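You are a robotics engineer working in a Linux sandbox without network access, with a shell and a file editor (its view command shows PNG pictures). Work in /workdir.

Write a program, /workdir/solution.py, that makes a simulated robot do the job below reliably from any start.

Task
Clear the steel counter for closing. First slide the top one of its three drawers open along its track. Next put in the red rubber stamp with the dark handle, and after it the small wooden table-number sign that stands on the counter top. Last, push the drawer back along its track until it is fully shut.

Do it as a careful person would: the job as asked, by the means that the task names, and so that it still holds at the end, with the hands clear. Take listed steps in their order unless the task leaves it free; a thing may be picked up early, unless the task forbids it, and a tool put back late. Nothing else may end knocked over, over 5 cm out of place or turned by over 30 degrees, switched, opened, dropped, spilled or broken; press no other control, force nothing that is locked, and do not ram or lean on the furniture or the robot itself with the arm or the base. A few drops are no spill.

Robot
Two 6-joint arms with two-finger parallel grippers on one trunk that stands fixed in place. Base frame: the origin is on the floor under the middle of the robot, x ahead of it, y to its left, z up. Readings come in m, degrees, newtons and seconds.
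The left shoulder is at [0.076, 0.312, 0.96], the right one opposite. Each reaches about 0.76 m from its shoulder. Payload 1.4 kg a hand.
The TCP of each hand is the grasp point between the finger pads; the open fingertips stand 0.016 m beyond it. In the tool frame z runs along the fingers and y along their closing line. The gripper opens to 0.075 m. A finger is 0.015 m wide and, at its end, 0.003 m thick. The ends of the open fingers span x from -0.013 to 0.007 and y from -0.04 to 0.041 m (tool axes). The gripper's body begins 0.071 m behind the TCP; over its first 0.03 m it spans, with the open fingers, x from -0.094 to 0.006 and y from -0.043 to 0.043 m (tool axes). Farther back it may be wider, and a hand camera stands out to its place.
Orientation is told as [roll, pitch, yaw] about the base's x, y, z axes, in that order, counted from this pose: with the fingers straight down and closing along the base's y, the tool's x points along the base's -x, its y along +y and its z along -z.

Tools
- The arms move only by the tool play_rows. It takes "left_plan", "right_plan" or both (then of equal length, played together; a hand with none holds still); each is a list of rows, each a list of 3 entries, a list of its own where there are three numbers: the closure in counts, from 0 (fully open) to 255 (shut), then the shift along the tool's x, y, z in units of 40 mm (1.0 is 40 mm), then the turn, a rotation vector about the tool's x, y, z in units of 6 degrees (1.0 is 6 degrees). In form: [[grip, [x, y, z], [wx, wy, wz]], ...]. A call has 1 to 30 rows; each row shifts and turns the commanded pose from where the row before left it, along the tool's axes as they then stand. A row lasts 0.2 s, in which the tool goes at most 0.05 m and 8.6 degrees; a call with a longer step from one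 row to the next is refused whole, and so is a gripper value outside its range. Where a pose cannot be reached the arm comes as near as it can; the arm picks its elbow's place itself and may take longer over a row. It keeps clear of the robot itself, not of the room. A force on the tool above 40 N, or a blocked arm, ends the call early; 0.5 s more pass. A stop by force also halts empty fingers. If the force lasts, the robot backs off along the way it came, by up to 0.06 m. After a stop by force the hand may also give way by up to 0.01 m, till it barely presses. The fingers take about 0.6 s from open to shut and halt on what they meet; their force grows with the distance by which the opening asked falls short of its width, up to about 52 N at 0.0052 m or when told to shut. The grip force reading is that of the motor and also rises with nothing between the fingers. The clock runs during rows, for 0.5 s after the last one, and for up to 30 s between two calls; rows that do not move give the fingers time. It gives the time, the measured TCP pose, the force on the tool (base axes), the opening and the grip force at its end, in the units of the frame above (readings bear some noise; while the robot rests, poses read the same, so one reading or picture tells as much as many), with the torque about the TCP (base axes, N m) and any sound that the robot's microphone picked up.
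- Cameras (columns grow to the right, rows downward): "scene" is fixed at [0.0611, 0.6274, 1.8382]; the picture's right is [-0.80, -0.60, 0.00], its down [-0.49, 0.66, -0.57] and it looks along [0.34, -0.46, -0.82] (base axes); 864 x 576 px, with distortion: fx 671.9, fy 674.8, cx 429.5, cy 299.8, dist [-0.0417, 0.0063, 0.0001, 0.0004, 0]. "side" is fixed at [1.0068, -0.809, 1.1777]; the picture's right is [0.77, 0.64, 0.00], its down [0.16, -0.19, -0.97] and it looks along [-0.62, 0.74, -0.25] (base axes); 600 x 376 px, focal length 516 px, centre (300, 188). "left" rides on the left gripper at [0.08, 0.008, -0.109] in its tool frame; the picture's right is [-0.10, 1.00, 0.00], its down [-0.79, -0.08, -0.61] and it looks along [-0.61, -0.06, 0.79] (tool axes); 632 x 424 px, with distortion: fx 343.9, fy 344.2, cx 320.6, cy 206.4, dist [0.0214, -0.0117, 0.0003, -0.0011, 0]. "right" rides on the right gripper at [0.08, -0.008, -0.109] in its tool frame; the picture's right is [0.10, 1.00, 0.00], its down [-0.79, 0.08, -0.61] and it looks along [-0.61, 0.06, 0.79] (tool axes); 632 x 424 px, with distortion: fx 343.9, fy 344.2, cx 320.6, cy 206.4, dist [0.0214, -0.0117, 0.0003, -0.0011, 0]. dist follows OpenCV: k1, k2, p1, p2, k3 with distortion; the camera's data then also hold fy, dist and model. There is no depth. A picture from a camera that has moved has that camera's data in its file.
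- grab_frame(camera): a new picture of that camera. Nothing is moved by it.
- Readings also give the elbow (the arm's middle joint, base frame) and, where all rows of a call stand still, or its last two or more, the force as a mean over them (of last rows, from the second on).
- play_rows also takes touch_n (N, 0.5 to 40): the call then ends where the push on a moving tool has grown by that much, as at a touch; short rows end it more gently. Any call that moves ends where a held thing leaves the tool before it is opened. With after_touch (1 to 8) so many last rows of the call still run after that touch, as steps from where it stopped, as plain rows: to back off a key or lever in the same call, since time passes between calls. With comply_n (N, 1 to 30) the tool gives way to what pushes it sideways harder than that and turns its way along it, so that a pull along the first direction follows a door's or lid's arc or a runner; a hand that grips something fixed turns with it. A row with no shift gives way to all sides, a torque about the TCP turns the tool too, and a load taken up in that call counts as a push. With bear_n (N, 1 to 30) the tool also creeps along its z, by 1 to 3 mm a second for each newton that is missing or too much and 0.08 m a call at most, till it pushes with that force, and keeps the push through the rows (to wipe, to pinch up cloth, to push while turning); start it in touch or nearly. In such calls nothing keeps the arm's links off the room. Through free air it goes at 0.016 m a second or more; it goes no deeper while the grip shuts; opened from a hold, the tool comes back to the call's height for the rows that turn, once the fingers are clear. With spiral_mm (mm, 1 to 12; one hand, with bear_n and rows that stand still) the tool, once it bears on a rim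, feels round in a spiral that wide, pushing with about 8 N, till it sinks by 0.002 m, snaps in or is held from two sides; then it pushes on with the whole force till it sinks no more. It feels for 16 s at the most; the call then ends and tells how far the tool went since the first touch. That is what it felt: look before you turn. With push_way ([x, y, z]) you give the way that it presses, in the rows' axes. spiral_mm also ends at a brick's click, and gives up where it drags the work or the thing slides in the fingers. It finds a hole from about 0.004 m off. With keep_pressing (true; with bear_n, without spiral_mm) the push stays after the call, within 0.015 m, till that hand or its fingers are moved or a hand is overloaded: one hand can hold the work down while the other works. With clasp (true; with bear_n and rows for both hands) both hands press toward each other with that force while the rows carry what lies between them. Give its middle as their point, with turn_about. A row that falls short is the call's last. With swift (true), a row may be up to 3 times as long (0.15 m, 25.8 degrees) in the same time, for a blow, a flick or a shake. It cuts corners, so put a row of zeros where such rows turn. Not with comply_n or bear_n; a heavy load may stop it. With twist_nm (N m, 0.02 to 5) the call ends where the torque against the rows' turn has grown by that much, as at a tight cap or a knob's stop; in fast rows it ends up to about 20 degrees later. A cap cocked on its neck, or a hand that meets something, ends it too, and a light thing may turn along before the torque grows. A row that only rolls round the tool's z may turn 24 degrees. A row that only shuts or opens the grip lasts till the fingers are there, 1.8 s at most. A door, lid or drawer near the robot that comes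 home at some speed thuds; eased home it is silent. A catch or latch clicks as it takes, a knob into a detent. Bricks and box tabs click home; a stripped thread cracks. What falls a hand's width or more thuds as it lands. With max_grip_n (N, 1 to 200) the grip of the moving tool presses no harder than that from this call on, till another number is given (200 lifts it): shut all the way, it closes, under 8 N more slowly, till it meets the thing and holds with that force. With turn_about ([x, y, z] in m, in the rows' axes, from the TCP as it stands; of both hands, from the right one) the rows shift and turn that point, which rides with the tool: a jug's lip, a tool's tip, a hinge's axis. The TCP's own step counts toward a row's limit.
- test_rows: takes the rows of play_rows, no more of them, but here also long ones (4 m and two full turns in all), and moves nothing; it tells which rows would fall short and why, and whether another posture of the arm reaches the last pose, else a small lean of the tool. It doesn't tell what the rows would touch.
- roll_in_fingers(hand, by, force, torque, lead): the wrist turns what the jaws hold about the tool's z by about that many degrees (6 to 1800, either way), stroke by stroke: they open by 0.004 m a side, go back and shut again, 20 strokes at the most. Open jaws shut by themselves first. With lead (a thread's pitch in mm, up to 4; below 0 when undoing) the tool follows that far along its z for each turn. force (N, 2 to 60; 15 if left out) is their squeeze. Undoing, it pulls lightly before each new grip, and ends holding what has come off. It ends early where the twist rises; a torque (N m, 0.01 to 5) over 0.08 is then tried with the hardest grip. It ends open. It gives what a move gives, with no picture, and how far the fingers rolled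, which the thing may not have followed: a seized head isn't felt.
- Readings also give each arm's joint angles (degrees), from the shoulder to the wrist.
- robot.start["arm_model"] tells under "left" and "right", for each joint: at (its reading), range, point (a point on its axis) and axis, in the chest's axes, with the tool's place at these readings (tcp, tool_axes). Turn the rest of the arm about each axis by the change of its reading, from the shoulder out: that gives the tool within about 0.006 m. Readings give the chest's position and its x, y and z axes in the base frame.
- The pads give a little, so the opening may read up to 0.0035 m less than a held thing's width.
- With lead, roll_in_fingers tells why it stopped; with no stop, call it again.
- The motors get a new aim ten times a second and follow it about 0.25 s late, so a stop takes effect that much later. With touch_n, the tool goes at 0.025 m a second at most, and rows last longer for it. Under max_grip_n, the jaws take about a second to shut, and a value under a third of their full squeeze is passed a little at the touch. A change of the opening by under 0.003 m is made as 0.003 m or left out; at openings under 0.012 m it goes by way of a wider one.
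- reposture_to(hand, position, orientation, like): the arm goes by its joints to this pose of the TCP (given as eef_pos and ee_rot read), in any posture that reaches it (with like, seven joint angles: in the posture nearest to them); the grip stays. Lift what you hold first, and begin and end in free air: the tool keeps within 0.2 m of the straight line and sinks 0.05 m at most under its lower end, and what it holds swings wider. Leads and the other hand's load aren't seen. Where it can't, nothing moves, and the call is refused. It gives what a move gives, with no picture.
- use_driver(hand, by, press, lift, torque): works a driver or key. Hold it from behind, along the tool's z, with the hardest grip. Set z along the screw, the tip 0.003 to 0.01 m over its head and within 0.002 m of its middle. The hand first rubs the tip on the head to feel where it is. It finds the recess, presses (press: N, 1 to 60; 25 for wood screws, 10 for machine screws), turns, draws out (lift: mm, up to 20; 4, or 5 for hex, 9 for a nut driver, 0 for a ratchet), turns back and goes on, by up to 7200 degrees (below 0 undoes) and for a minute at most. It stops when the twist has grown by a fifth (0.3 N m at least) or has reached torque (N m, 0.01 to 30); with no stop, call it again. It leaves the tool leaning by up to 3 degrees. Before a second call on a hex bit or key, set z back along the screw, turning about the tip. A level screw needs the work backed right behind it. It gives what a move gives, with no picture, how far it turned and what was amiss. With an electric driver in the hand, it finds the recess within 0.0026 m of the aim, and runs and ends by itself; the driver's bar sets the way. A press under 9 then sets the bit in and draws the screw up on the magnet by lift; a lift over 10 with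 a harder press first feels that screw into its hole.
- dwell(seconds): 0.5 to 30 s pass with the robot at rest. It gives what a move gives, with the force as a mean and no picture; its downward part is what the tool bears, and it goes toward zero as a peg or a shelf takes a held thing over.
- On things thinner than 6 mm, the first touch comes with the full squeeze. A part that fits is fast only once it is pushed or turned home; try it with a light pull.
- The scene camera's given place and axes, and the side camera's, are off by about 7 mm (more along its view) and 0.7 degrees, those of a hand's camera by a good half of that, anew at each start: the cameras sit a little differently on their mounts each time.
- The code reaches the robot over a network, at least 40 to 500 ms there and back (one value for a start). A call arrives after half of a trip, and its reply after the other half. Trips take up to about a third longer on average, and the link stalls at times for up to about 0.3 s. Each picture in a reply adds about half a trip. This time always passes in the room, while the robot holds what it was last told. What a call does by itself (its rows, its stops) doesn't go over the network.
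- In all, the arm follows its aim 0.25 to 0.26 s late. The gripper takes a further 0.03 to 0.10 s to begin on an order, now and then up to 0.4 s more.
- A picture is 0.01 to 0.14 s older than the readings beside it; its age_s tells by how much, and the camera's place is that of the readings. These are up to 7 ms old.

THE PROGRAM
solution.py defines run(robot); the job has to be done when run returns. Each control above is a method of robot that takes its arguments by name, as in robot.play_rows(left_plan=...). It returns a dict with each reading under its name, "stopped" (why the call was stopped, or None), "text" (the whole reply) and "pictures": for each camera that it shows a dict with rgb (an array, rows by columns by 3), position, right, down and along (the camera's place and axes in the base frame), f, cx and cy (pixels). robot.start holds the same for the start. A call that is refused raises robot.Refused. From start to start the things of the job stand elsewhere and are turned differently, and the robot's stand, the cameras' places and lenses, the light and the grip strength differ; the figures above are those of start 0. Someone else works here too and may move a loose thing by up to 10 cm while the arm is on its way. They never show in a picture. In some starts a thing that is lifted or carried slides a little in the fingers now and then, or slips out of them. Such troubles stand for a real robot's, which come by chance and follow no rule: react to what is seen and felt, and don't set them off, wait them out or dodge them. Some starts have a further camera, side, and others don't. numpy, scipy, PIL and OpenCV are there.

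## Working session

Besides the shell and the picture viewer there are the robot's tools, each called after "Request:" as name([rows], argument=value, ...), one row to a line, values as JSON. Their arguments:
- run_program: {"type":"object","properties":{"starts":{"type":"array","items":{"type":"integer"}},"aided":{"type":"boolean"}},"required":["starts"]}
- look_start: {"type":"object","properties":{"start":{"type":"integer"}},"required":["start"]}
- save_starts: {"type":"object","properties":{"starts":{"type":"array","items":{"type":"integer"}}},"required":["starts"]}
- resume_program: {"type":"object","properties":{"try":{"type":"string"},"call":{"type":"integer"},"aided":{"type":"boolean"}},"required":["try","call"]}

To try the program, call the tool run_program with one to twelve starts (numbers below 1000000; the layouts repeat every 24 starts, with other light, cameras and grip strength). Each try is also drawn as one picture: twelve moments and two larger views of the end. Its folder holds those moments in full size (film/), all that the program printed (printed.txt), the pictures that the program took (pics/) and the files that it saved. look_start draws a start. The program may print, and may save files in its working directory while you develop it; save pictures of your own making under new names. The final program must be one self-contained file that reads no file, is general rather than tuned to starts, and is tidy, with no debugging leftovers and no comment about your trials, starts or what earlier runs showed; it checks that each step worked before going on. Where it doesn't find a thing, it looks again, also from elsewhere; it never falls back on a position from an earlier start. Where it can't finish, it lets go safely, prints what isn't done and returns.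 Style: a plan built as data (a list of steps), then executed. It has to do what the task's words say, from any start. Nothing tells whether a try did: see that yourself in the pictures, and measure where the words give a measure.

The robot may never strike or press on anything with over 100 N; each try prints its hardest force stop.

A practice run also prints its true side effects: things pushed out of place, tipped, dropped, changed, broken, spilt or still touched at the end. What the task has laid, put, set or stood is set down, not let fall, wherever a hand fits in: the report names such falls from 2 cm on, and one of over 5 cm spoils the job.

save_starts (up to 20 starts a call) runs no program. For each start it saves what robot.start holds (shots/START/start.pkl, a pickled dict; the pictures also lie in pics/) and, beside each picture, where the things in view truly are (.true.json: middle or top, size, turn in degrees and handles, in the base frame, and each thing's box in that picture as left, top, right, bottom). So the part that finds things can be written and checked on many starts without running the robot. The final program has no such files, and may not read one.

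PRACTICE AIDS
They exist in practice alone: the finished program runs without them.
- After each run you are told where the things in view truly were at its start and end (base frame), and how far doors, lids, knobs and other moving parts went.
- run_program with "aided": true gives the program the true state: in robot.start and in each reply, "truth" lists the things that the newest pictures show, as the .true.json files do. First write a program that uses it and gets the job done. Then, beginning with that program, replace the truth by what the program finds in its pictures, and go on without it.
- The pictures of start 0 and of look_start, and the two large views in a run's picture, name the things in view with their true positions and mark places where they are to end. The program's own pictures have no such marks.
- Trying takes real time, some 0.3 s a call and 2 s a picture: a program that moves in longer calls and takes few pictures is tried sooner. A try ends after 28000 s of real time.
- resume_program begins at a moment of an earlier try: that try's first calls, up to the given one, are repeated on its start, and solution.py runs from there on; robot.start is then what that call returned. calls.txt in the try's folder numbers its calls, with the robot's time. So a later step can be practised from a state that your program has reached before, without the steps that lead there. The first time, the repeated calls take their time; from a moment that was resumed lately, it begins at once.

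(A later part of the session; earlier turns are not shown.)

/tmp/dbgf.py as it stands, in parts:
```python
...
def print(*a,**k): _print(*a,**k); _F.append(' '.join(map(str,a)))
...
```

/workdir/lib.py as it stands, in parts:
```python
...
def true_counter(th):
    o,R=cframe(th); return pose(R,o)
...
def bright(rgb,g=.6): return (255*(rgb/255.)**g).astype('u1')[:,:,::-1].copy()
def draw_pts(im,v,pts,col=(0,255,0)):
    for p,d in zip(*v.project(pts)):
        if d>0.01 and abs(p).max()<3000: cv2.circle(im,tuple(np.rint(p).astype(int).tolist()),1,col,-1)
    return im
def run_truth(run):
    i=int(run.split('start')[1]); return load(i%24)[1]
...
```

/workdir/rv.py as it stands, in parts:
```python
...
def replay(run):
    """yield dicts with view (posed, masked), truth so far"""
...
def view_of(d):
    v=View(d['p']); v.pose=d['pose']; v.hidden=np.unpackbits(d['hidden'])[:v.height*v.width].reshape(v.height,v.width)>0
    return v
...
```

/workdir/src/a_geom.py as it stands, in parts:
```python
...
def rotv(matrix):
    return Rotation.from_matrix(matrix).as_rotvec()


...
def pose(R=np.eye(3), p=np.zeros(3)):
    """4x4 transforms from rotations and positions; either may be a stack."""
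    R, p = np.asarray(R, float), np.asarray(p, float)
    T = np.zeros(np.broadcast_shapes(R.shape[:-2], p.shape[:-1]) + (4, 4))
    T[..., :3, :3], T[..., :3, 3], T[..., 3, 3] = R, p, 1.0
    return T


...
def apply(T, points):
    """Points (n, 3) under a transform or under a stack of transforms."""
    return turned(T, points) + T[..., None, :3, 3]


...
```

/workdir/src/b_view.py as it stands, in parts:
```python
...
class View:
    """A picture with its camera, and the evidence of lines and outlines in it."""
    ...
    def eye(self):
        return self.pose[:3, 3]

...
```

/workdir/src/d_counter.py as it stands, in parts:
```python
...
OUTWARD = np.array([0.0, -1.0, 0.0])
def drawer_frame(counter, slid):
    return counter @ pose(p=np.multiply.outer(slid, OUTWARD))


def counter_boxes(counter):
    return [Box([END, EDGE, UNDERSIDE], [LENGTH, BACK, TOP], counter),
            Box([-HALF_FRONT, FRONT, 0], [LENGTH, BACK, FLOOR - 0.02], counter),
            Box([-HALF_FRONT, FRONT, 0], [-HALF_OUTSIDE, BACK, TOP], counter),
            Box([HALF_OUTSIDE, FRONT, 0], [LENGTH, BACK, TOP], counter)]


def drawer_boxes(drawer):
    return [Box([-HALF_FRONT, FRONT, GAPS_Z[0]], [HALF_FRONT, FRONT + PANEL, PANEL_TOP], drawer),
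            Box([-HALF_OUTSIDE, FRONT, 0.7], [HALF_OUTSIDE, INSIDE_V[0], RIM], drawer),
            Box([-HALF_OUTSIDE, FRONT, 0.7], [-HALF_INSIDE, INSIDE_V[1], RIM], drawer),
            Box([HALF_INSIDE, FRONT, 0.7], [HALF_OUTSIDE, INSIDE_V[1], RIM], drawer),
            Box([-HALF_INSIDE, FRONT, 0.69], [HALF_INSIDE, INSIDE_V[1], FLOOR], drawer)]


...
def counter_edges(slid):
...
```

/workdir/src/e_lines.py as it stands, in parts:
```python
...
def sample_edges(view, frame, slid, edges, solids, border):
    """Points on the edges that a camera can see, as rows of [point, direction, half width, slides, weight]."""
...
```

```bash
cd /workdir && cat dbg.py && cut -c1-260 runs/012_start86/dbg.txt | sed -n 1,140p
```

```text
# ---- development instrumentation (not part of the final program)
import pickle, time, traceback
np.set_printoptions(precision=4,suppress=True,linewidth=200)
_LOG=[]; _S={'truth':{},'n':0,'t':0}
class Rec:
    def __init__(s,robot):
        s.r=robot; s.start=robot.start; s.Refused=robot.Refused; _LOG.append(('start',{},robot.start)); s.note(robot.start)
    def note(s,o):
        for t in o.get('truth',[]) or []: _S['truth'][t['name']]=t
        if 'time' in o: _S['t']=o['time']; _S['last']=o
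    def __getattr__(s,n):
        f=getattr(s.r,n)
        def g(**k):
            o=f(**k); _S['n']+=1; _LOG.append((n,k,o)); s.note(o)
            if o.get('stopped') or 'out of reach' in o.get('text','') or 'sound' in o.get('text','').lower() or 'heard' in o.get('text','').lower(): _p('  !!',o.get('stopped'),'|',o.get('heard'),'|',[l for l in o['text'].split('\n') if 'reach' in l][:1])
            return o
        return g
_F=[]; _print=print
def _p(*a): _F.append(' '.join(map(str,['[%d %.0fs]'%(_S['n'],_S['t']),*a])))
def print(*a,**k): _print(*a,**k); _F.append(' '.join(map(str,a)))
def _wrap(owner,name,after):
    f=owner[name] if isinstance(owner,dict) else getattr(owner,name)
    def g(*a,**k):
        r=f(*a,**k); after(r,*a,**k); return r
    if isinstance(owner,dict): owner[name]=g
    else: setattr(owner,name,g)
_VIEWS=[]
def _look(view,room,name):
    B=room.belief; t=_S['truth'].get('top counter drawer'); e=''
    if t: e='bar err %s slid err %.1f'%(((place_of(B.drawer,[0,0,BAR_Z])-t['handles'][0])*1e3).round(1),(B.slid-t['now'])*1e3)
    _p('look',name,'q %.2f n %.1f slid %.4f'%(view.quality,view.count,B.slid),e)
    _VIEWS.append(dict(k=len(_LOG)-1,c=name,pose=view.pose,hidden=np.packbits(view.hidden),q=view.quality,counter=B.counter,slid=B.slid,things={},tool=room.hands[name].now if name in room.hands else None))
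_wrap(Room,'look',_look)
_TN={'stamp':'paid stamp','sign':'table number'}
def _terr(name,T,sh):
    t=_S['truth'].get(_TN[name])
    return 'err %s yaw %.0f tilt %s'%(((place_of(T,sh.middle)-t['centre'])*1e3).round(0),(np.degrees(bearing_of(T[:3,0]))-t['yaw']+90)%180-90,t.get('tilt')) if t else ''
def _spot(r,room,view,thing):
    if r:
        _p('   sees',thing.name,'m %.2f'%thing.shape.match(view,thing.pose[None],.0008)[0],thing.centre,'upright' if thing.pose[2,2]>.9 else 'LYING',_terr(thing.name,thing.pose,thing.shape)); _VIEWS[-1]['things'][thing.name]=thing.pose
_wrap(Room,'spot',_spot)
def _desc(T):
    c=T.choice; return '%s %s level %.3f h%d g %.2f tilt %3.0f spot (%4.0f,%3.0f) tuck %2.0f'%(T.thing.name,T.hand.name,T.level,T.thing.holds.index(T.hold),T.grade,np.degrees(c[1]),c[2]*1e3,c[3]*1e3,max(0,c[5])*1e3)
_wrap(globals(),'plan_transfer',lambda r,*a:_p('plan',_desc(r)))
_wrap(Transfer,'adjust',lambda r,T:_p('adjust',_desc(T)))
_wrap(globals(),'plan_bar_grip',lambda r,h,*a:_p('bar grip',h.name,'%.2f'%r[0]))
def _held(r,T,ih):
    P=T.hand.now@ih; _p('   held',T.thing.name,'open %.4f'%T.hand.opening,'point',(place_of(ih,T.hold.point)*1e3).round(1),'lean %.1f'%np.degrees(np.arccos(min(1,P[2,2]))),_terr(T.thing.name,P,T.thing.shape))
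    if _VIEWS[-1]['k']==len(_LOG)-1: _VIEWS[-1]['things'][T.thing.name]=P
_wrap(Transfer,'hold_at',_held)
def _slide(r,room,hand,goal,step):
    t=_S['truth'].get('top counter drawer'); o=turned(room.belief.counter,OUTWARD)
    _p('slide to %.4f: slid %.4f lag %s force %s'%(goal,room.belief.slid,(hand.lag@room.belief.counter[:3,:3]*1e3).round(1),(np.array(_S['last'][hand.name+'_ft_force'])@room.belief.counter[:3,:3]).round(1)),t and t['now'])
_wrap(globals(),'slide',_slide)
_wrap(Hand,'reach',lambda r,h,g:_p('reach miss',((g[:3,3]-h.now[:3,3])*1e3).round(1)))
_wrap(Hand,'set_grip',lambda r,h,o,**k:_p('grip',h.name,o,'->',h.opening))
def _letgo(room,level,f=let_go):
    T=room.transfer; P=T.hand.now@T.in_hand; _p('let go: lowest %.4f lag %s force %s'%(apply(P,T.thing.shape.vertices)[:,2].min(),(T.hand.lag*1e3).round(1),_S['last'][T.hand.name+'_ft_force']),_terr(T.thing.name,P,T.thing.shape)); f(room,level)
let_go=_letgo
_run=run
def run(robot):
    t=time.process_time()
    try: _run(Rec(robot))
    except Exception: traceback.print_exc(file=__import__('sys').stdout)
    finally:
        _p('cpu %.0f'%(time.process_time()-t)); open('dbg.txt','w').write('\n'.join(_F)+'\n'); pickle.dump(_LOG,open('log.pkl','wb')); pickle.dump(_VIEWS,open('views.pkl','wb'))
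[3 0s] look scene q 0.23 n 1.5 slid 0.0000 bar err [-36.3  27.8   0. ] slid err 0.0
[4 0s] look side q 0.33 n 1.8 slid 0.0000 bar err [-12.5  11.8   0. ] slid err 0.0
[5 0s] look left q 0.00 n 0.0 slid 0.0000 bar err [-12.5  11.8   0. ] slid err 0.0
[6 0s] look right q 0.32 n 4.3 slid -0.0000 bar err [-6.   3.3  0. ] slid err -0.0
[8 11s] look right q 0.33 n 3.4 slid -0.0000 bar err [-4.   3.2  0. ] slid err -0.0
[10 14s] look right q 0.33 n 4.1 slid -0.0001 bar err [-4.1  3.7  0. ] slid err -0.1
[10 14s] bar grip left -1.09
[10 14s] bar grip right 0.58
[13 24s] grip right 0.042 -> 0.0421
[14 24s] look right q 0.30 n 4.1 slid -0.0001 bar err [-3.4  2.9  0. ] slid err -0.1
[18 31s] reach miss [-0.8  0.2  1.3]
[19 32s] grip right 0 -> 0.0101
[20 37s] slide to 0.2900: slid 0.2877 lag [-2.3 -3.2 -0. ] force [-1.9  4.3  0.2] 0.2831
[21 39s] slide to 0.3000: slid 0.2991 lag [-0.1 -4.1 -0.3] force [-1.5  3.9  1.5] 0.2947
[23 41s] grip right 0.0421 -> 0.0421
[25 43s] look right q 0.27 n 2.3 slid 0.2986 bar err [-6.8 -0.4  0. ] slid err 3.9
[27 50s] grip right 0.075 -> 0.0749
[28 50s] look right q 0.33 n 1.0 slid 0.2944 bar err [-3.8  2.7  0. ] slid err -0.3
[30 54s] look right q 0.32 n 1.4 slid 0.2944 bar err [-3.8  2.6  0. ] slid err -0.3
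[33 66s] look left q 0.35 n 5.9 slid 0.2945 bar err [-3.1  2.6  0. ] slid err -0.2
[33 66s]    sees stamp m 0.54 [0.4565 0.0524 0.9172] upright err [2. 0. 1.] yaw -1 tilt 0
[35 74s] look scene q 0.17 n 3.1 slid 0.2945 bar err [-3.1  2.6  0. ] slid err -0.2
[35 74s]    sees sign m 0.55 [0.5155 0.1143 0.921 ] upright err [ 27. -32.   0.] yaw -0 tilt 0
[35 74s]    sees stamp m 0.53 [0.4811 0.0225 0.9155] upright err [ 26. -30.  -0.] yaw 1 tilt 0
[35 74s] plan sign left level 0.713 h0 g 0.13 tilt -33 spot ( -91,234) tuck  0
[35 74s] plan stamp right level 0.713 h0 g 0.46 tilt -33 spot ( -22,220) tuck  0
[36 74s] look scene q 0.18 n 3.1 slid 0.2945 bar err [-3.1  2.6  0. ] slid err -0.2
[36 74s]    sees sign m 0.55 [0.5155 0.1137 0.9215] upright err [ 28. -32.   1.] yaw 0 tilt 0
[36 74s]    sees stamp m 0.52 [0.481  0.0224 0.9159] upright err [ 26. -30.  -0.] yaw -1 tilt 0
[37 74s] look side q 0.26 n 2.0 slid 0.2944 bar err [-3.   2.5  0. ] slid err -0.3
[39 101s] look right q 0.37 n 1.4 slid 0.2944 bar err [-2.9  2.4  0. ] slid err -0.3
[41 106s] look right q 0.39 n 1.7 slid 0.2945 bar err [-3.3  2.8  0. ] slid err -0.2
[42 112s] plan sign left level 0.713 h0 g 0.23 tilt -39 spot ( -94,250) tuck  0
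[42 112s] plan stamp right level 0.713 h0 g 0.50 tilt -30 spot (  66,240) tuck  0
[44 132s] look right q 0.29 n 1.8 slid 0.2946 bar err [-2.9  3.1  0. ] slid err -0.1
[44 132s]    sees stamp m 0.53 [0.4524 0.0527 0.914 ] upright err [-3.  1. -2.] yaw 0 tilt 0
put the stamp into the drawer: the stamp has moved
[46 140s] look scene q 0.17 n 2.8 slid 0.2946 bar err [-2.9  3.1  0. ] slid err -0.1
[46 140s]    sees sign m 0.55 [0.5152 0.1161 0.9203] upright err [ 27. -30.  -1.] yaw 1 tilt 0
[46 140s]    sees stamp m 0.52 [0.4818 0.0222 0.9169] upright err [ 27. -30.   1.] yaw 0 tilt 0
[46 140s] plan sign left level 0.713 h0 g 0.66 tilt -25 spot (-117,237) tuck  0
[46 140s] plan stamp right level 0.713 h0 g 0.60 tilt -34 spot ( -32,221) tuck  0
[48 155s] look right q 0.31 n 1.8 slid 0.2946 bar err [-2.8  3.1  0. ] slid err -0.1
[48 155s]    sees stamp m 0.52 [0.4507 0.0512 0.9178] upright err [-4. -1.  2.] yaw 0 tilt 0
put the stamp into the drawer: the stamp has moved
[50 164s] look scene q 0.17 n 2.9 slid 0.2946 bar err [-2.8  3.1  0. ] slid err -0.1
[50 164s]    sees sign m 0.56 [0.5157 0.1148 0.9214] upright err [ 28. -31.   0.] yaw -0 tilt 0
[50 164s]    sees stamp m 0.52 [0.4818 0.0232 0.9161] upright err [ 27. -29.   0.] yaw -3 tilt 0
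[50 164s] plan sign left level 0.713 h0 g 0.66 tilt -26 spot (-118,229) tuck  0
[50 164s] plan stamp right level 0.713 h0 g 0.60 tilt -32 spot ( -38,218) tuck  0
[52 179s] look right q 0.33 n 2.3 slid 0.2946 bar err [-2.6  3.1  0. ] slid err -0.1
[52 179s]    sees stamp m 0.52 [0.4514 0.0519 0.9163] upright err [-4. -0.  0.] yaw -0 tilt 0
put the stamp into the drawer: the stamp has moved
[54 187s] look scene q 0.18 n 3.3 slid 0.2946 bar err [-2.6  3.1  0. ] slid err -0.1
[54 187s]    sees sign m 0.56 [0.5158 0.1153 0.9207] upright err [ 28. -31.  -0.] yaw -0 tilt 0
[54 187s]    sees stamp m 0.52 [0.4816 0.0242 0.9148] upright err [ 27. -28.  -1.] yaw -3 tilt 0
[54 187s] plan sign left level 0.713 h0 g 0.66 tilt -25 spot (-118,228) tuck  0
[54 187s] plan stamp right level 0.713 h0 g 0.60 tilt -30 spot ( -41,215) tuck  5
[56 203s] look right q 0.25 n 1.2 slid 0.2946 bar err [-2.6  3.1  0. ] slid err -0.1
[56 203s]    sees stamp m 0.55 [0.4513 0.0523 0.9165] upright err [-4.  0.  1.] yaw 1 tilt 0
put the stamp into the drawer: the stamp has moved
[58 210s] look scene q 0.17 n 3.0 slid 0.2946 bar err [-2.6  3.1  0. ] slid err -0.1
[58 210s]    sees sign m 0.56 [0.5161 0.1142 0.9218] upright err [ 28. -32.   1.] yaw -0 tilt 0
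[58 210s]    sees stamp m 0.52 [0.4822 0.0228 0.9166] upright err [ 27. -29.   1.] yaw -3 tilt 0
[58 210s] plan sign left level 0.713 h0 g 0.66 tilt -26 spot (-118,230) tuck  0
[58 210s] plan stamp right level 0.713 h0 g 0.60 tilt -31 spot ( -39,216) tuck  0
[60 226s] look right q 0.32 n 2.4 slid 0.2947 bar err [-2.4  3.1  0. ] slid err -0.0
[60 226s]    sees stamp m 0.53 [0.4515 0.0525 0.9162] upright err [-4.  1.  0.] yaw 0 tilt 0
put the stamp into the drawer: the stamp has moved
[62 234s] look scene q 0.17 n 2.8 slid 0.2947 bar err [-2.4  3.1  0. ] slid err -0.0
[62 234s]    sees sign m 0.56 [0.5158 0.1157 0.9204] upright err [ 28. -30.  -1.] yaw 0 tilt 0
[62 234s]    sees stamp m 0.52 [0.4815 0.023  0.916 ] upright err [ 27. -29.  -0.] yaw -4 tilt 0
[62 234s] plan sign left level 0.713 h0 g 0.66 tilt -25 spot (-118,225) tuck  0
[62 234s] plan stamp right level 0.713 h0 g 0.61 tilt -34 spot ( -30,221) tuck  0
[64 249s] look right q 0.29 n 1.9 slid 0.2947 bar err [-2.3  3.2  0. ] slid err -0.0
[64 249s]    sees stamp m 0.53 [0.4519 0.0524 0.9159] upright err [-3.  0. -0.] yaw 1 tilt 0
put the stamp into the drawer: the stamp has moved
[66 256s] look scene q 0.17 n 3.2 slid 0.2947 bar err [-2.3  3.2  0. ] slid err -0.0
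[66 256s]    sees sign m 0.55 [0.5162 0.1149 0.9214] upright err [ 28. -31.   0.] yaw -0 tilt 0
[66 256s]    sees stamp m 0.52 [0.4816 0.024  0.9146] upright err [ 27. -28.  -1.] yaw 1 tilt 0
[66 256s] plan sign left level 0.713 h0 g 0.66 tilt -26 spot (-118,232) tuck  0
[66 256s] plan stamp right level 0.713 h0 g 0.56 tilt -30 spot ( -46,214) tuck  0
[68 272s] look right q 0.30 n 2.0 slid 0.2947 bar err [-2.2  3.2  0. ] slid err 0.0
[68 272s]    sees stamp m 0.53 [0.4518 0.0527 0.9156] upright err [-3.  1. -0.] yaw -1 tilt 0
put the stamp into the drawer: the stamp has moved
Not done: put the stamp into the drawer; put the sign into the drawer; push the drawer shut; draw the hands clear.
[69 280s] cpu 130
```

```bash
cd /workdir && cat src/d_counter.py src/e_lines.py
```

```text
# ---------------------------------------------------------------- the counter
# Its frame: on the floor under the middle of the shut top handle, with u along the front, to the
# right of one who faces it, and v into the counter. The drawer's frame slides out with the drawer.

TOP, UNDERSIDE = 0.88, 0.849
END, EDGE, FRONT, BACK, LENGTH = -0.2355, 0.0165, 0.031, 0.715, 1.6
HALF_FRONT, PANEL, PANEL_TOP = 0.222, 0.016, 0.846
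BAR_Z, BAR_HALF, BAR_WIDTH = 0.795, 0.08, 0.011
FLOOR, RIM, HALF_INSIDE, HALF_OUTSIDE, INSIDE_V, TRAVEL = 0.713, 0.827, 0.187, 0.1985, (0.0625, 0.61), 0.46
GAPS_Z, DOORS_U, LOWER_BARS_Z = (0.687, 0.456), (0.225, 0.535, 0.844), (0.635, 0.405)
OUTWARD = np.array([0.0, -1.0, 0.0])


def drawer_frame(counter, slid):
    return counter @ pose(p=np.multiply.outer(slid, OUTWARD))


def counter_boxes(counter):
    return [Box([END, EDGE, UNDERSIDE], [LENGTH, BACK, TOP], counter),
            Box([-HALF_FRONT, FRONT, 0], [LENGTH, BACK, FLOOR - 0.02], counter),
            Box([-HALF_FRONT, FRONT, 0], [-HALF_OUTSIDE, BACK, TOP], counter),
            Box([HALF_OUTSIDE, FRONT, 0], [LENGTH, BACK, TOP], counter)]


def drawer_boxes(drawer):
    return [Box([-HALF_FRONT, FRONT, GAPS_Z[0]], [HALF_FRONT, FRONT + PANEL, PANEL_TOP], drawer),
            Box([-HALF_OUTSIDE, FRONT, 0.7], [HALF_OUTSIDE, INSIDE_V[0], RIM], drawer),
            Box([-HALF_OUTSIDE, FRONT, 0.7], [-HALF_INSIDE, INSIDE_V[1], RIM], drawer),
            Box([HALF_INSIDE, FRONT, 0.7], [HALF_OUTSIDE, INSIDE_V[1], RIM], drawer),
            Box([-HALF_INSIDE, FRONT, 0.69], [HALF_INSIDE, INSIDE_V[1], FLOOR], drawer)]


def handle_box(drawer):
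    return Box([-0.088, -0.006, BAR_Z - 0.006], [0.088, FRONT, BAR_Z + 0.006], drawer)


def other_handles(counter):
    return [Box([-0.09, -0.006, 0.3], [0.09, FRONT, 0.642], counter),
            Box([0.32, -0.006, 0.77], [LENGTH, FRONT, 0.81], counter)]


def free_travel(counter, gap):
    """How far the drawer can come out and still keep a gap to the robot's trunk."""
    slid = np.arange(0, TRAVEL, 0.002)
    front = np.linspace([-HALF_FRONT, FRONT, 0.82], [HALF_FRONT, FRONT, 0.82], 16)
    near = gap_to([PLATE], apply(drawer_frame(counter, slid), [*front, BAR_Z * UP])) < gap
    return slid[np.argmax(near)] if near.any() else TRAVEL


@dataclass
class Edge:
    """A straight feature: an edge, a gap or a rod, seen only from the side that it faces."""
    start: tuple
    end: tuple
    half_width: float = 0.0
    faces: tuple = None
    slides: bool = False


def counter_edges(slid):
    def bar(z, slides):
        ends = [(side * BAR_HALF, 0.01, z) for side in (-1, 1)]
        rods = [((0.01 - BAR_HALF, 0, z), (BAR_HALF - 0.01, 0, z))] + [(e, (e[0], FRONT, z)) for e in ends]
        return [Edge(a, b, BAR_WIDTH / 2, None if slides and is_open else OUTWARD, slides) for a, b in rods]

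    is_open = slid > 0.03
    edges = [Edge((END, v, TOP), (0.9, v, TOP)) for v in (EDGE, BACK)]
    edges += [Edge((END, EDGE, TOP), (END, BACK, TOP)),
              Edge((END, EDGE, UNDERSIDE), (0.9, EDGE, UNDERSIDE), faces=OUTWARD),
              Edge((-HALF_FRONT, FRONT, 0.2), (-HALF_FRONT, FRONT, GAPS_Z[0]), faces=OUTWARD)]
    edges += [Edge((-HALF_FRONT, FRONT, z), (HALF_FRONT, FRONT, z), 0.0015, OUTWARD) for z in GAPS_Z]
    edges += [Edge((u, FRONT, 0.2), (u, FRONT, 0.84), 0.0015, OUTWARD) for u in DOORS_U]
    edges += bar(BAR_Z, True) + [edge for z in LOWER_BARS_Z for edge in bar(z, False)]
    if is_open:
        edges += [Edge((-HALF_FRONT, v, z), (HALF_FRONT, v, z), faces=faces, slides=True) for v, z, faces in (
            (FRONT, PANEL_TOP, None), (FRONT + PANEL, PANEL_TOP, UP), (FRONT, GAPS_Z[0] + 0.0015, OUTWARD))]
        for s in (-1, 1):
            edges += [Edge((s * HALF_FRONT, FRONT, 0.69), (s * HALF_FRONT, FRONT, PANEL_TOP), 0, OUTWARD, True),
                      Edge((s * HALF_OUTSIDE, INSIDE_V[0], RIM), (s * HALF_OUTSIDE, slid, RIM), 0, UP, True)]
    return edges


# ---------------------------------------------------------------- fitting known edges

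def sample_edges(view, frame, slid, edges, solids, border):
    """Points on the edges that a camera can see, as rows of [point, direction, half width, slides, weight]."""
    eye, rows = place_of(inverse(frame), view.eye), []
    for edge in edges:
        points = line_points(edge.start, edge.end, 0.002)
        out = points + edge.slides * slid * OUTWARD
        pixels, depth = view.project(apply(frame, out))
        shown = (depth > 0.03) & (np.abs(pixels - view.centre) < view.centre + border).all(1)
        if edge.faces is not None:
            shown &= unit(eye - out) @ edge.faces > 0.2
        shown &= unscreened(eye, out, solids, 0.002)
        run = np.cumsum(np.r_[0, norm(np.diff(pixels, axis=0))] * shown) // 8
        points = points[shown & np.r_[False, np.diff(run) > 0]]
        rest = [*unit(np.subtract(edge.end, edge.start)), edge.half_width, edge.slides, 1 / (1 + len(points) / 4)]
        rows.append(np.c_[points, np.tile(rest, (len(points), 1))])
    return np.vstack(rows)


def fit_edges(view, frames, edges, solids, mean, cov):
    """Updates a Gaussian estimate by the edges in a picture; also tells how well they match, and how many.

    frames(x) gives the edges' frame and how far the sliding ones are out.
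    """
    def placed(x, dots):
        frame, slid = frames(x)
        points = dots[:, :3] + np.multiply.outer(slid, dots[:, 7:8] * OUTWARD)
        return apply(frame, points), turned(frame, dots[:, 3:6])

    def evidence(x, dots, blur):
        points, directions = placed(x, dots)
        aside = dots[:, 6:7] * unit(np.cross(points - view.eye, directions)) * np.resize([1, -1], len(dots))[:, None]
        return view.lines_at(points + aside, directions, blur).mean(-1)

    def sensitivity(x, dots):
        pixels = view.project(placed(x + np.vstack([0 * x, 1e-3 * root.T]), dots)[0])[0]
        return pixels[0], (pixels[1:] - pixels[0]) / 1e-3

    root = np.linalg.cholesky(cov + 1e-12 * np.eye(len(cov)))
    dots = sample_edges(view, *frames(mean), edges, solids, 30)
    if len(dots) < 25:
        return mean, cov, 0.0, 0.0
    modes, spread, _ = np.linalg.svd(sensitivity(mean, dots)[1].reshape(len(mean), -1), full_matrices=False)
    modes, spread = modes[:, :7].T, spread[:7] / np.sqrt(len(dots))
    pool = RNG.normal(size=(2400 if spread[0] > 6 else 400, len(spread))) * 1.2
    for blur in (6, 2.5, 1):
        if blur == 1 or blur < 1.2 * spread[0]:
            pool, _ = climb(lambda z: evidence(mean + z @ modes @ root.T, dots, blur) - 0.002 * dot(z, z),
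                            pool, np.minimum(1.5 * blur / spread, 0.7), rounds=7)
    z = pool[0] @ modes
    dots = sample_edges(view, *frames(mean + root @ z), edges, solids, 0)
    dots = dots[view.shows(placed(mean + root @ z, dots)[0])]
    if len(dots) < 20:
        return mean, cov, 0.0, 0.0
    for reach in (4, 3, 2.5):
        points, directions = placed(mean + root @ z, dots)
        pixels, change = sensitivity(mean + root @ z, dots)
        found, across, good = view.snap(points, directions, dots[:, 6], reach)
        miss, J = dot(found - pixels, across), dot(change, across)
        noise = np.hypot(0.5, (0.0006 + 0.1 * dots[:, 6]) * view.focal[0] / norm(points - view.eye))
        support = good * dots[:, 8] / (1 + (miss / (0.4 * reach)) ** 2) ** 2
        weight = support / noise ** 2
        information = J * weight @ J.T + np.eye(len(z))
        z = z + np.linalg.solve(information, J * weight @ miss - z)
    quality = evidence(mean + root @ z, dots, 1) - 0.001 * max(0, z @ z - 16)
    return mean + root @ z, root @ np.linalg.solve(information, root.T), quality, support.sum() / 3


def finger_edges(name, opening):
    """Edges of a hand that show in its own camera, in the tool's frame."""
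    outline = [(0.0065, 0.0025, 0.016), (0.008, 0.0075, -0.016), (0.009, 0.0235, -0.0565)]
    lines = np.array([*zip(outline, outline[1:]), ((-0.0077, 0, 0.0108), (-0.0436, 0, -0.0412)),
                      ((0.0075, 0, 0.0065), (0.009, 0.0016, -0.0505))]) + [0, opening / 2, 0]
    rack = np.array([[0.0096, opening / 2 - 0.008, -0.0657], [0.0096, opening / 2 - 0.032, -0.0657]])
    return [Edge(*line) for line in (*lines, *lines * [1, -1, 1], rack * [1, 1 if name == "left" else -1, 1])]


def hide_own_hand(view, tool, opening):
    finger = np.array([[0.008, 0, 0.017], [0.008, 0.004, 0.017], [-0.006, 0, 0.017], [0.01, 0.025, -0.056],
                       [0.01, 0.025, -0.08], [0.01, 0, -0.08], [-0.075, 0, -0.08]]) + [0, opening / 2, 0]
    for part in (finger, finger * [1, -1, 1], grid([-0.09, 0.011], [-0.06, 0.06], [-0.063, -0.1])):
        view.hide_hull(apply(tool, part), 4)


def fit_mount(view, tool, name, opening):
    """Where a hand's camera truly sits in the tool's frame, judged by its fingers, and how surely."""
    def frames(x):
        return nudge(x, view.eye) @ tool, np.zeros(x.shape[:-1])
    x, _, quality, _ = fit_edges(view, frames, finger_edges(name, opening), [], np.zeros(6), np.eye(6) * 0.0035 ** 2)
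    return inverse(frames(x)[0]) @ view.pose, quality


class Belief:
    """One Gaussian estimate of the counter's place, the drawer's travel and the errors of arms and cameras."""

    SLID = 3
    ERRORS = {"left": slice(4, 16), "right": slice(16, 28), "scene": slice(28, 34), "side": slice(34, 40)}
    OFFSETS = np.radians([0.5, 0.4, 0.4, 2.8, 2.4, 2.6])
    PLAY = np.repeat([0.0025, 0.006], 3)  # shift of a hand and turn of its camera; both change with posture
    MOUNT = np.repeat([0.005, 0.008], 3)
    GOOD = 0.19  # the least quality of a fit that is believed

    def __init__(self, place):
        self.mean = np.r_[place, np.zeros(37)]
        hand = np.r_[self.OFFSETS, self.PLAY]
        self.cov = np.diag(np.r_[0.025, 0.025, 0.04, 0.0005, hand, hand, self.MOUNT, self.MOUNT] ** 2)
        self.enough_edges = 3.5  # fewer edges than this can't calibrate an arm: they may be mistaken for others

    @property
    def counter(self):
        return level_pose(self.mean)

    @property
    def slid(self):
        return self.mean[self.SLID]

    @property
    def drawer(self):
        return drawer_frame(self.counter, self.slid)

    def is_calibrated(self, name):
        return np.diag(self.cov)[self.ERRORS[name]].max() < np.radians(0.8) ** 2

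    def set_slid(self, slid, spread):
        self.mean[self.SLID] = slid
        self.cov[self.SLID] = self.cov[:, self.SLID] = 0
        self.cov[self.SLID, self.SLID] = spread ** 2

    def forget_play(self, name, share):
        play = np.r_[self.ERRORS[name]][6:]
        self.mean[play] *= 1 - share
        self.cov[play] *= 1 - share
        self.cov[:, play] *= 1 - share
        self.cov[play, play] += self.PLAY ** 2 * (1 - (1 - share) ** 2)

    def update(self, name, view, camera):
        """Learns from a picture; camera(errors) gives the true pose of its camera. Tells the fit's quality."""
        def frames(x):
            return view.pose @ inverse(camera(x[..., self.ERRORS[name]])) @ level_pose(x), x[..., self.SLID]
        solids = counter_boxes(np.eye(4)) + drawer_boxes(drawer_frame(np.eye(4), self.slid))
        mean, cov, quality, count = fit_edges(view, frames, counter_edges(self.slid), solids, self.mean, self.cov)
        view.count = count
        if count < self.enough_edges and not self.is_calibrated(name):
            quality = 0.0
        if quality > self.GOOD:
            self.mean, self.cov = mean, cov
        view.pose = camera(self.mean[self.ERRORS[name]])
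        return quality


def counter_candidates(views):
    """Places [x, y, yaw] within the robot's reach where the shut counter would match the pictures."""
    edges = [e for e in counter_edges(0) if norm(np.subtract(e.end, e.start)) > 0.1]
    lines = [line_points(e.start, e.end, 0.07 if e.faces is not None else 0.04) for e in edges]
    points = np.vstack(lines)
    owners = [e for e, line in zip(edges, lines) for _ in line]
    directions = unit([np.subtract(e.end, e.start) for e in owners])
    on_front = np.array([e.faces is not None for e in owners])
    brink = line_points([END, EDGE, TOP], [0.7, EDGE, TOP], 0.05)

    def score(x, blur):
        frame, total = level_pose(x), 0
        for view in views:
            facing = place_of(inverse(frame), view.eye)[:, 1:2] < -0.1
            found = view.lines_at(apply(frame, points), turned(frame, directions), blur) - View.UNSEEN
            beyond, within = (view.grain_at(apply(frame, brink + out * OUTWARD)) for out in (0.018, -0.018))
            total = total + (found * (facing | ~on_front)).mean(1) + 0.12 * (beyond * ~facing - within).mean(1)
        return total

    places = grid(np.arange(0.3, 0.8, 0.022), np.arange(-0.5, 0.5, 0.022), np.radians(np.arange(-135, 136, 3.5)))
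    places = places[place_of(inverse(level_pose(places)), np.zeros(3))[:, 1] < 0.15]  # the robot isn't behind it
    rough = distinct(places, in_parts(lambda x: score(x, 7), places), [0.05, 0.05, 0.1], 30)
    fine = [climb(lambda x: score(x, 3), start, [0.015, 0.015, 0.03], rounds=6, keep=6) for start in rough]
    return distinct(np.array([f[0][0] for f in fine]), np.array([f[1][0] for f in fine]), [0.04, 0.04, 0.08], 5)
```

```bash
cd /workdir && cat src/a_geom.py src/b_view.py; cat mv.py t23.py lib.py rv.py
```

```text
# ---------------------------------------------------------------- geometry

UP = np.array([0.0, 0.0, 1.0])
RNG = np.random.default_rng(0)


def norm(v):
    return np.linalg.norm(v, axis=-1)


def dot(a, b):
    return (a * b).sum(-1)


def unit(v):
    v = np.asarray(v, float)
    return v / np.maximum(norm(v), 1e-12)[..., None]


def rotm(rotvec):
    return Rotation.from_rotvec(np.array(rotvec, float)).as_matrix()


def rotv(matrix):
    return Rotation.from_matrix(matrix).as_rotvec()


def rot(axis, angle):
    """Rotations about the x (0), y (1) or z (2) axis."""
    R = np.zeros(np.shape(angle) + (3, 3))
    i, j = (axis + 1) % 3, (axis + 2) % 3
    R[..., axis, axis] = 1
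    R[..., i, i] = R[..., j, j] = np.cos(angle)
    R[..., j, i] = np.sin(angle)
    R[..., i, j] = -R[..., j, i]
    return R


def pose(R=np.eye(3), p=np.zeros(3)):
    """4x4 transforms from rotations and positions; either may be a stack."""
    R, p = np.asarray(R, float), np.asarray(p, float)
    T = np.zeros(np.broadcast_shapes(R.shape[:-2], p.shape[:-1]) + (4, 4))
    T[..., :3, :3], T[..., :3, 3], T[..., 3, 3] = R, p, 1.0
    return T


def level_pose(x, z=0.0):
    """Level poses at a height from rows of [x, y, yaw]."""
    return pose(rot(2, x[..., 2]), x[..., :3] * [1, 1, 0] + np.multiply.outer(z, UP))


def inverse(T):
    Rt = np.swapaxes(T[..., :3, :3], -1, -2)
    return pose(Rt, -(Rt @ T[..., :3, 3:])[..., 0])


def turned(T, directions):
    return np.asarray(directions) @ np.swapaxes(T[..., :3, :3], -1, -2)


def apply(T, points):
    """Points (n, 3) under a transform or under a stack of transforms."""
    return turned(T, points) + T[..., None, :3, 3]


def place_of(T, point):
    return T[..., :3, :3] @ np.asarray(point, float) + T[..., :3, 3]


def shifted(T, shift):
    return pose(T[..., :3, :3], T[..., :3, 3] + shift)


def backed(T, distance):
    return T @ pose(p=[0, 0, -distance])


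def nudge(delta, pivot=np.zeros(3)):
    """The rigid motion [shift, rotation vector] about a pivot."""
    R = rotm(delta[..., 3:6])
    return pose(R, pivot - R @ pivot + delta[..., :3])


def tool_axes(along, closing):
    """Tool axes with the fingers along one direction, closing along another."""
    z = unit(along)
    x = unit(np.cross(closing, z))
    return np.stack([x, np.cross(z, x), np.broadcast_to(z, x.shape)], -1)


def grid(*axes):
    return np.stack(np.meshgrid(*axes, indexing="ij"), -1).reshape(-1, len(axes))


def line_points(a, b, spacing):
    a, b = np.asarray(a, float), np.asarray(b, float)
    n = max(1, round(norm(b - a) / spacing))
    return a + (b - a) * ((np.arange(n) + 0.5) / n)[:, None]


class Box:
    """A solid between two corners in some frame."""

    def __init__(self, low, high, frame=np.eye(4)):
        low, high = np.array(low, float), np.array(high, float)
        self.into, self.half = inverse(frame @ pose(p=(low + high) / 2)), (high - low) / 2
        self.top = apply(frame, grid(*zip(low, high)))[:, 2].max()

    def distance(self, points):
        x, y, z = np.moveaxis(np.abs(apply(self.into, points)) - self.half, -1, 0)
        outside = np.sqrt(np.maximum(x, 0) ** 2 + np.maximum(y, 0) ** 2 + np.maximum(z, 0) ** 2)
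        return outside + np.minimum(np.maximum(np.maximum(x, y), z), 0)

    def entry(self, eyes, points, shrink=0.0):
        """Where rays from eyes (0) through points (1) enter it; infinity where they miss it."""
        start = apply(self.into, np.atleast_2d(eyes))
        ray = apply(self.into, points) - start + 1e-9
        a, b = (shrink - self.half - start) / ray, (self.half - shrink - start) / ray
        enter, leave = np.minimum(a, b).max(-1), np.maximum(a, b).min(-1)
        return np.where((enter < leave) & (enter > 0), enter, np.inf)


def gap_to(solids, centres, radii=0.0):
    """The least distance of a set of spheres from some solids."""
    return np.min([(solid.distance(centres) - radii).min(-1) for solid in solids], 0)


def unscreened(eyes, points, solids, shrink=0.0):
    """Which points can be seen past some solids."""
    free = np.ones(np.shape(points)[:-1], bool)
    for solid in solids:
        free = free & (solid.entry(eyes, points, shrink) > 1)
    return free


def bearing_of(direction):
    return np.arctan2(direction[..., 1], direction[..., 0])


def in_parts(function, rows):
    return np.concatenate([function(rows[k:k + 1500]) for k in range(0, len(rows), 1500)])


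def climb(score, seeds, step, rounds=10, keep=16, brood=12, shrink=0.85):
    """Maximises a score by mutating and crossing the best candidates."""
    pool = np.atleast_2d(seeds)
    value = in_parts(score, pool)
    for k in range(rounds + 1):
        order = np.argsort(-value)[:keep]
        pool, value = pool[order], value[order]
        if k == rounds:
            return pool, value
        a, b, c = pool[RNG.integers(len(pool), size=(3, keep * brood))]
        noise = RNG.normal(size=a.shape) * RNG.random((len(a), 1))
        young = a + (b - c) * RNG.random((len(a), 1)) + noise * step * shrink ** k
        pool, value = np.vstack([pool, young]), np.r_[value, score(young)]


def distinct(rows, values, apart, count):
    """The best rows that differ from each other by a given amount in some column."""
    rows, chosen = rows[np.argsort(-values)], []
    while len(rows) and len(chosen) < count:
        chosen.append(rows[0])
        rows = rows[(np.abs(rows - rows[0]) > apart).any(1)]
    return chosen


# ---------------------------------------------------------------- pictures

def widened(mask, pixels):
    return cv2.dilate(mask.astype(np.uint8), np.ones((2 * pixels + 1, 2 * pixels + 1), np.uint8)) > 0


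def slopes(image, blur):
    smooth = cv2.GaussianBlur(image, (0, 0), blur)
    return np.stack([cv2.Sobel(smooth, -1, *order, scale=1 / 8) for order in ((1, 0), (0, 1))], -1)


class View:
    """A picture with its camera, and the evidence of lines and outlines in it."""

    BINS = 16
    UNSEEN = 0.08  # the line evidence that a hidden point counts for

    def __init__(self, picture):
        rgb = np.asarray(picture["rgb"], np.float32)
        self.height, self.width = rgb.shape[:2]
        self.light = np.log(rgb.mean(2) + 12)
        self.red = np.log((rgb[..., 0] + 12) / (rgb[..., 1] + 12))
        self.blue = np.log((rgb[..., 2] + 12) / (rgb[..., 0] + 12))
        axes = np.stack([picture["right"], picture["down"], picture["along"]], 1)
        self.pose = pose(rotm(rotv(axes)), picture["position"])
        self.focal = np.array([picture["f"], picture.get("fy", picture["f"])], float)
        self.centre = np.array([picture["cx"], picture["cy"]], float) - 0.5
        self.dist = np.asarray(picture.get("dist", np.zeros(5)), float)
        self.hidden = np.zeros((self.height, self.width), bool)
        steep = norm(slopes(self.light, 0.8))
        self.grain = cv2.GaussianBlur(np.clip(steep / 0.012 - 1, -0.5, 0.5), (0, 0), 4)
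        self.line_maps, self.slope_maps = {}, {}
        self.quality, self.things = 0.0, []  # how well the counter matches it, and the things that it shows

    @property
    def eye(self):
        return self.pose[:3, 3]

    def project(self, points):
        """Pixels and depths of points in the base frame."""
        c = (points - self.eye) @ self.pose[:3, :3]
        depth = c[..., 2]
        x, y = (np.clip(c[..., k] / np.maximum(depth, 1e-4), -1.6, 1.6) for k in (0, 1))
        k1, k2, p1, p2, k3 = self.dist
        r = x * x + y * y
        g = 1 + r * (k1 + r * (k2 + r * k3))
        bent = np.stack([x * g + 2 * p1 * x * y + p2 * (r + 2 * x * x),
                         y * g + p1 * (r + 2 * y * y) + 2 * p2 * x * y], -1)
        return bent * self.focal + self.centre, depth

    def rays(self, pixels):
        K = np.array([[self.focal[0], 0, self.centre[0]], [0, self.focal[1], self.centre[1]], [0, 0, 1]])
        flat = cv2.undistortPoints(np.array(pixels, float).reshape(-1, 1, 2), K, self.dist)[:, 0]
        return turned(self.pose, unit(np.c_[flat, np.ones(len(flat))]))

    def on_level(self, pixels, z):
        rays = self.rays(pixels)
        return self.eye + rays * ((z - self.eye[2]) / np.minimum(rays[:, 2], -1e-6))[:, None]

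    def cells(self, pixels):
        """Rows and columns of pixels, and whether they can be seen."""
        col, row = np.rint(pixels[..., 0]).astype(int), np.rint(pixels[..., 1]).astype(int)
        inside = (col >= 2) & (col < self.width - 2) & (row >= 2) & (row < self.height - 2)
        col, row = np.clip(col, 0, self.width - 1), np.clip(row, 0, self.height - 1)
        return row, col, inside & ~self.hidden[row, col]

    def shows(self, points):
        pixels, depth = self.project(points)
        return self.cells(pixels)[2] & (depth > 0.02)

    def hide_hull(self, points, margin):
        """Leaves out what lies behind the convex hull of some points."""
        mask = np.zeros((self.height, self.width), np.uint8)
        pixels, depth = self.project(points)
        if (depth > 0.01).sum() > 2:
            cv2.fillConvexPoly(mask, cv2.convexHull(np.rint(pixels[depth > 0.01]).astype(np.int32)), 1)
        self.hidden |= widened(mask, margin)

    def hide_spheres(self, centres, radii):
        mask = np.zeros((self.height, self.width), np.uint8)
        for pixel, depth, radius in zip(*self.project(centres), radii):
            if depth > radius + 0.05:
                cv2.circle(mask, np.rint(pixel).astype(int).tolist(), int(radius * self.focal[0] / depth) + 4, 1, -1)
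        self.hidden |= mask > 0

    def grain_at(self, points):
        """Below zero where the picture is smooth, above zero where it is speckled."""
        row, col, seen = self.cells(self.project(points)[0])
        return self.grain[row, col] * seen

    def find_lines(self):
        gx, gy = np.moveaxis(slopes(self.light, 0.8), -1, 0)
        busy = cv2.GaussianBlur(np.hypot(gx, gy), (0, 0), 5)
        rows, cols = np.mgrid[-12:13, -12:13]
        maps = []
        for angle in np.arange(self.BINS) * np.pi / self.BINS:
            c, s = float(np.cos(angle)), float(np.sin(angle))
            kernel = np.exp(-((cols * c + rows * s) / 5) ** 2 / 2 - ((rows * c - cols * s) / 0.7) ** 2 / 2)
            excess = np.abs(gy * c - gx * s) - np.abs(gx * c + gy * s)
            excess = np.maximum(cv2.filter2D(excess, -1, kernel / kernel.sum()), 0)
            strength = excess / (excess + 1.5 * busy + 0.012)
            maps.append(np.maximum(strength - 0.7 * cv2.blur(strength, (25, 25)), 0))
        maps = np.stack(maps)
        maps[:, self.hidden] = self.UNSEEN / 2
        return maps

    def line_map(self, blur):
        """For each direction, how much each pixel looks like part of a line."""
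        if blur not in self.line_maps:
            self.line_maps[blur] = self.find_lines() if blur == 0 else np.stack(
                [cv2.GaussianBlur(m, (0, 0), blur) for m in self.line_map(0)]) * (1 + blur * blur / 4) ** 0.5
        return self.line_maps[blur]

    def lines_at(self, points, directions, blur):
        """The evidence of a line at each point."""
        pixels, depth = self.project(points)
        run = self.project(points + 0.002 * directions)[0] - pixels
        bins = np.rint(np.arctan2(run[..., 1], run[..., 0]) * self.BINS / np.pi).astype(int) % self.BINS
        row, col, seen = self.cells(pixels)
        return np.where(seen & (depth > 0.02), self.line_map(blur)[bins, row, col], self.UNSEEN)

    def snap(self, points, directions, halves, reach):
        """The middles of the lines that pass near points: pixels, normals, and which were found."""
        pixels = self.project(points)[0]
        along = unit(self.project(points + 0.002 * directions)[0] - pixels)
        across = along[:, ::-1] * [-1, 1]
        rim = points + halves[:, None] * unit(np.cross(points - self.eye, directions))
        widths = np.abs(dot(self.project(rim)[0] - pixels, across))
        steps, offsets = np.arange(-32, 32.1, 0.5), np.arange(-reach, reach + 0.1, 0.25)
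        smooth = cv2.GaussianBlur(self.light, (0, 0), 0.5)
        line = pixels[:, None] + steps[:, None] * across[:, None]
        profile = np.mean([cv2.remap(smooth, np.float32(line + k * along[:, None]), None, cv2.INTER_LINEAR,
                                     borderMode=cv2.BORDER_REPLICATE) for k in range(-4, 5)], 0)
        slope = np.abs(np.gradient(profile, 0.5, axis=1))
        energy = slope / (slope + np.where(halves > 0.003, 0.02, 0.15)[:, None])
        beyond = np.abs(steps - offsets[:, None]) - widths[:, None, None]
        core, flanks = np.clip((1.2 - beyond) / 1.5, 0, 1), np.clip(1 - np.abs(beyond - 3.2) / 2, 0, 1)
        response = dot(core / core.sum(2, keepdims=True) - flanks / (flanks.sum(2, keepdims=True) + 1e-9),
                       energy[:, None])
        offset = offsets[response.argmax(1)]
        return pixels + offset[:, None] * across, across, (np.abs(offset) < reach) & (response.max(1) > 0.04)

    def slope_map(self, blur):
        """Slopes of redness and of lightness, each squashed to a length below one."""
        blur = max(0.8, 2 ** (round(2 * np.log2(blur)) / 2))
        if blur not in self.slope_maps:
            steps = [slopes(image, blur) * 2.5 * np.hypot(blur, 1) for image in (self.red, self.light)]
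            self.slope_maps[blur] = [s / (norm(s) + soft)[..., None] for s, soft in zip(steps, (0.15, 0.25))]
        return self.slope_maps[blur]


from rv import *
run=sys.argv[1]; D=replay(run); ims=[]; sh={'stamp':make_stamp().shape,'sign':make_sign().shape}
for k in eval(sys.argv[2]):
    d=D[k]; v=view_of(d); im=bright(d['p']['rgb'],.7)
    for n,T in d['things'].items(): draw_shape(im,v,sh[n],T)
    im=cv2.resize(im,(632,424)); cv2.putText(im,f'{k} {d["c"]} q{d["q"]:.2f}',(5,20),0,.7,(0,255,255),2); ims.append(im)
cv2.imwrite('view/a.png',mont(ims,2 if len(ims)<=4 else 3,632 if len(ims)<=4 else 520))
from rv import *
class Rep:
    def __init__(s,L): s.start=L[0][2]; s.L=L
    def grab_frame(s,camera): return s.L[s.k][2]
def rerun(run,kmax=999,each=None):
    D=replay(run); L=pickle.load(open(f'/workdir/runs/{run}/log.pkl','rb')); r=Rep(L); R=Room(r); prev=0
    for k,d in D.items():
        if k>kmax: break
        if R.belief is None: R.belief=Belief(xyyaw(d['counter']))
        last=[x for n,a,x in L[:k] if 'time' in x][-1]
        for h in R.hands.values(): h.read(last)
        if abs(d['slid']-prev)>.03: R.belief.set_slid(d['slid']+.003,.005)
        prev=d['slid']; r.k=k; v=R.look(d['c'])
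        if each: each(R,k,d,v)
    return R
if __name__=='__main__':
  for run in sys.argv[1:]:
    o={'left':'','right':''}
    def each(R,k,d,v):
        c=d['c']
        if c in o: h=R.hands[c]; o[c]+=' %d:%.2f/%.1f/%.0f/%.1f'%(k,v.quality,v.count,np.degrees(norm(rotv(h.now[:3,:3]@h.reading[:3,:3].T))),R.belief.is_calibrated(c))
    rerun(run,100,each); print(run); print(' L',o['left'][:250]); print(' R',o['right'][:170],flush=True)
import glob as _g
for _f in ['/workdir/src/head.py']+sorted(_g.glob('/workdir/src/?_*.py')): exec(compile(open(_f).read(),_f,'exec'))
from dev import load,pickle,cframe
from mont import mont
import time,sys
np.set_printoptions(precision=4,suppress=True,linewidth=200)
class FakeRobot:
    def __init__(s,st): s.start=st
def true_counter(th):
    o,R=cframe(th); return pose(R,o)
def shots(run,cams=('left','right')):
    L=pickle.load(open(f'/workdir/runs/{run}/log.pkl','rb')); out=[]; last=None
    for k,(n,a,o) in enumerate(L):
        if 'time' in o: last=o
        for c,p in o.get('pictures',{}).items():
            if c in cams: out.append(dict(k=k,cam=c,p=p,reply=last,truth={t['name']:t for t in o.get('truth',[])},start=L[0][2],run=run))
    return out
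def bright(rgb,g=.6): return (255*(rgb/255.)**g).astype('u1')[:,:,::-1].copy()
def draw_pts(im,v,pts,col=(0,255,0)):
    for p,d in zip(*v.project(pts)):
        if d>0.01 and abs(p).max()<3000: cv2.circle(im,tuple(np.rint(p).astype(int).tolist()),1,col,-1)
    return im
def run_truth(run):
    i=int(run.split('start')[1]); return load(i%24)[1]
def slid_of(s,S):
    c=[x for x in S if x['k']<=s['k'] and 'top counter drawer' in x['truth']]
    t=s['truth'] if 'top counter drawer' in s['truth'] else {t['name']:t for t in s['reply'].get('truth',[])}
    return t['top counter drawer']['now'] if 'top counter drawer' in t else c[-1]['truth']['top counter drawer']['now']
def tool_pose(reply,name): return pose(Rotation.from_euler("xyz", reply[name + "_ee_rot"], degrees=True).as_matrix() @ np.diag([-1,1,-1]), reply[name + "_eef_pos"])
def xyyaw(C): return np.r_[C[:2,3],np.arctan2(C[1,0],C[0,0])]
def fixed_view(s,c,hands):
    v=View(s['pictures'][c])
    for h in hands: v.hide_spheres(*h.arm.spheres(h.posture,h.shape()))
    return v
from lib import *
TN={'stamp':'paid stamp','sign':'table number'}
def replay(run):
    """yield dicts with view (posed, masked), truth so far"""
    L=pickle.load(open(f'/workdir/runs/{run}/log.pkl','rb')); V=pickle.load(open(f'/workdir/runs/{run}/views.pkl','rb'))
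    out={}
    for d in V:
        tr={}
        for n,a,o in L[:d['k']+1]:
            for t in o.get('truth',[]) or []: tr[t['name']]=t
        d['truth']=tr; d['p']=L[d['k']][2]['pictures'][d['c']]; out[d['k']]=d
    return out
def view_of(d):
    v=View(d['p']); v.pose=d['pose']; v.hidden=np.unpackbits(d['hidden'])[:v.height*v.width].reshape(v.height,v.width)>0
    return v
def draw_shape(im,v,sh,T,col=(0,255,0)):
    w,i,s=sh.outline(place_of(inverse(T[None]),v.eye)); return draw_pts(im,v,apply(T,sh.points[i]),col)
def true_pose(d,name,sh):
    t=d['truth'][TN[name]]; return pose(rot(2,np.radians(t['yaw'])),np.array(t['centre'])-sh.middle*UP)
```

```bash
cd /workdir && export OMP_NUM_THREADS=1 && cat > t30.py <<'E'
from rv import *
run=sys.argv[1]; D=replay(run); ims=[]
th=run_truth(run); C=true_counter(th)
for k in eval(sys.argv[2]):
    d=D[k]; v=view_of(d); im=bright(d['p']['rgb'],.7)
    im[v.hidden]=im[v.hidden]//2
    solids = counter_boxes(np.eye(4)) + drawer_boxes(drawer_frame(np.eye(4), d['slid']))
    dots=sample_edges(v,d['counter'],d['slid'],counter_edges(d['slid']),solids,0)
    draw_pts(im,v,apply(d['counter'],dots[:,:3]+dots[:,7:8]*d['slid']*OUTWARD))
    g=View(d['p']); 
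    dots=sample_edges(g,C,d['slid'],counter_edges(d['slid']),solids,0)
    draw_pts(im,g,apply(C,dots[:,:3]+dots[:,7:8]*d['slid']*OUTWARD),(0,0,255))
    print(k,(v.eye-g.eye)*1e3,np.degrees(rotv(v.pose[:3,:3]@g.pose[:3,:3].T)))
    ims.append(im)
cv2.imwrite('view/a.png',np.vstack(ims))
E
python t30.py 012_start86 '[3,35]'
```

```text
3 [ 1.2398 -1.2714 -1.3386] [-0.171  -0.3737 -0.0359]
35 [ 5.1751 -8.3362 -0.2795] [-0.6224 -1.5702 -0.2437]
```

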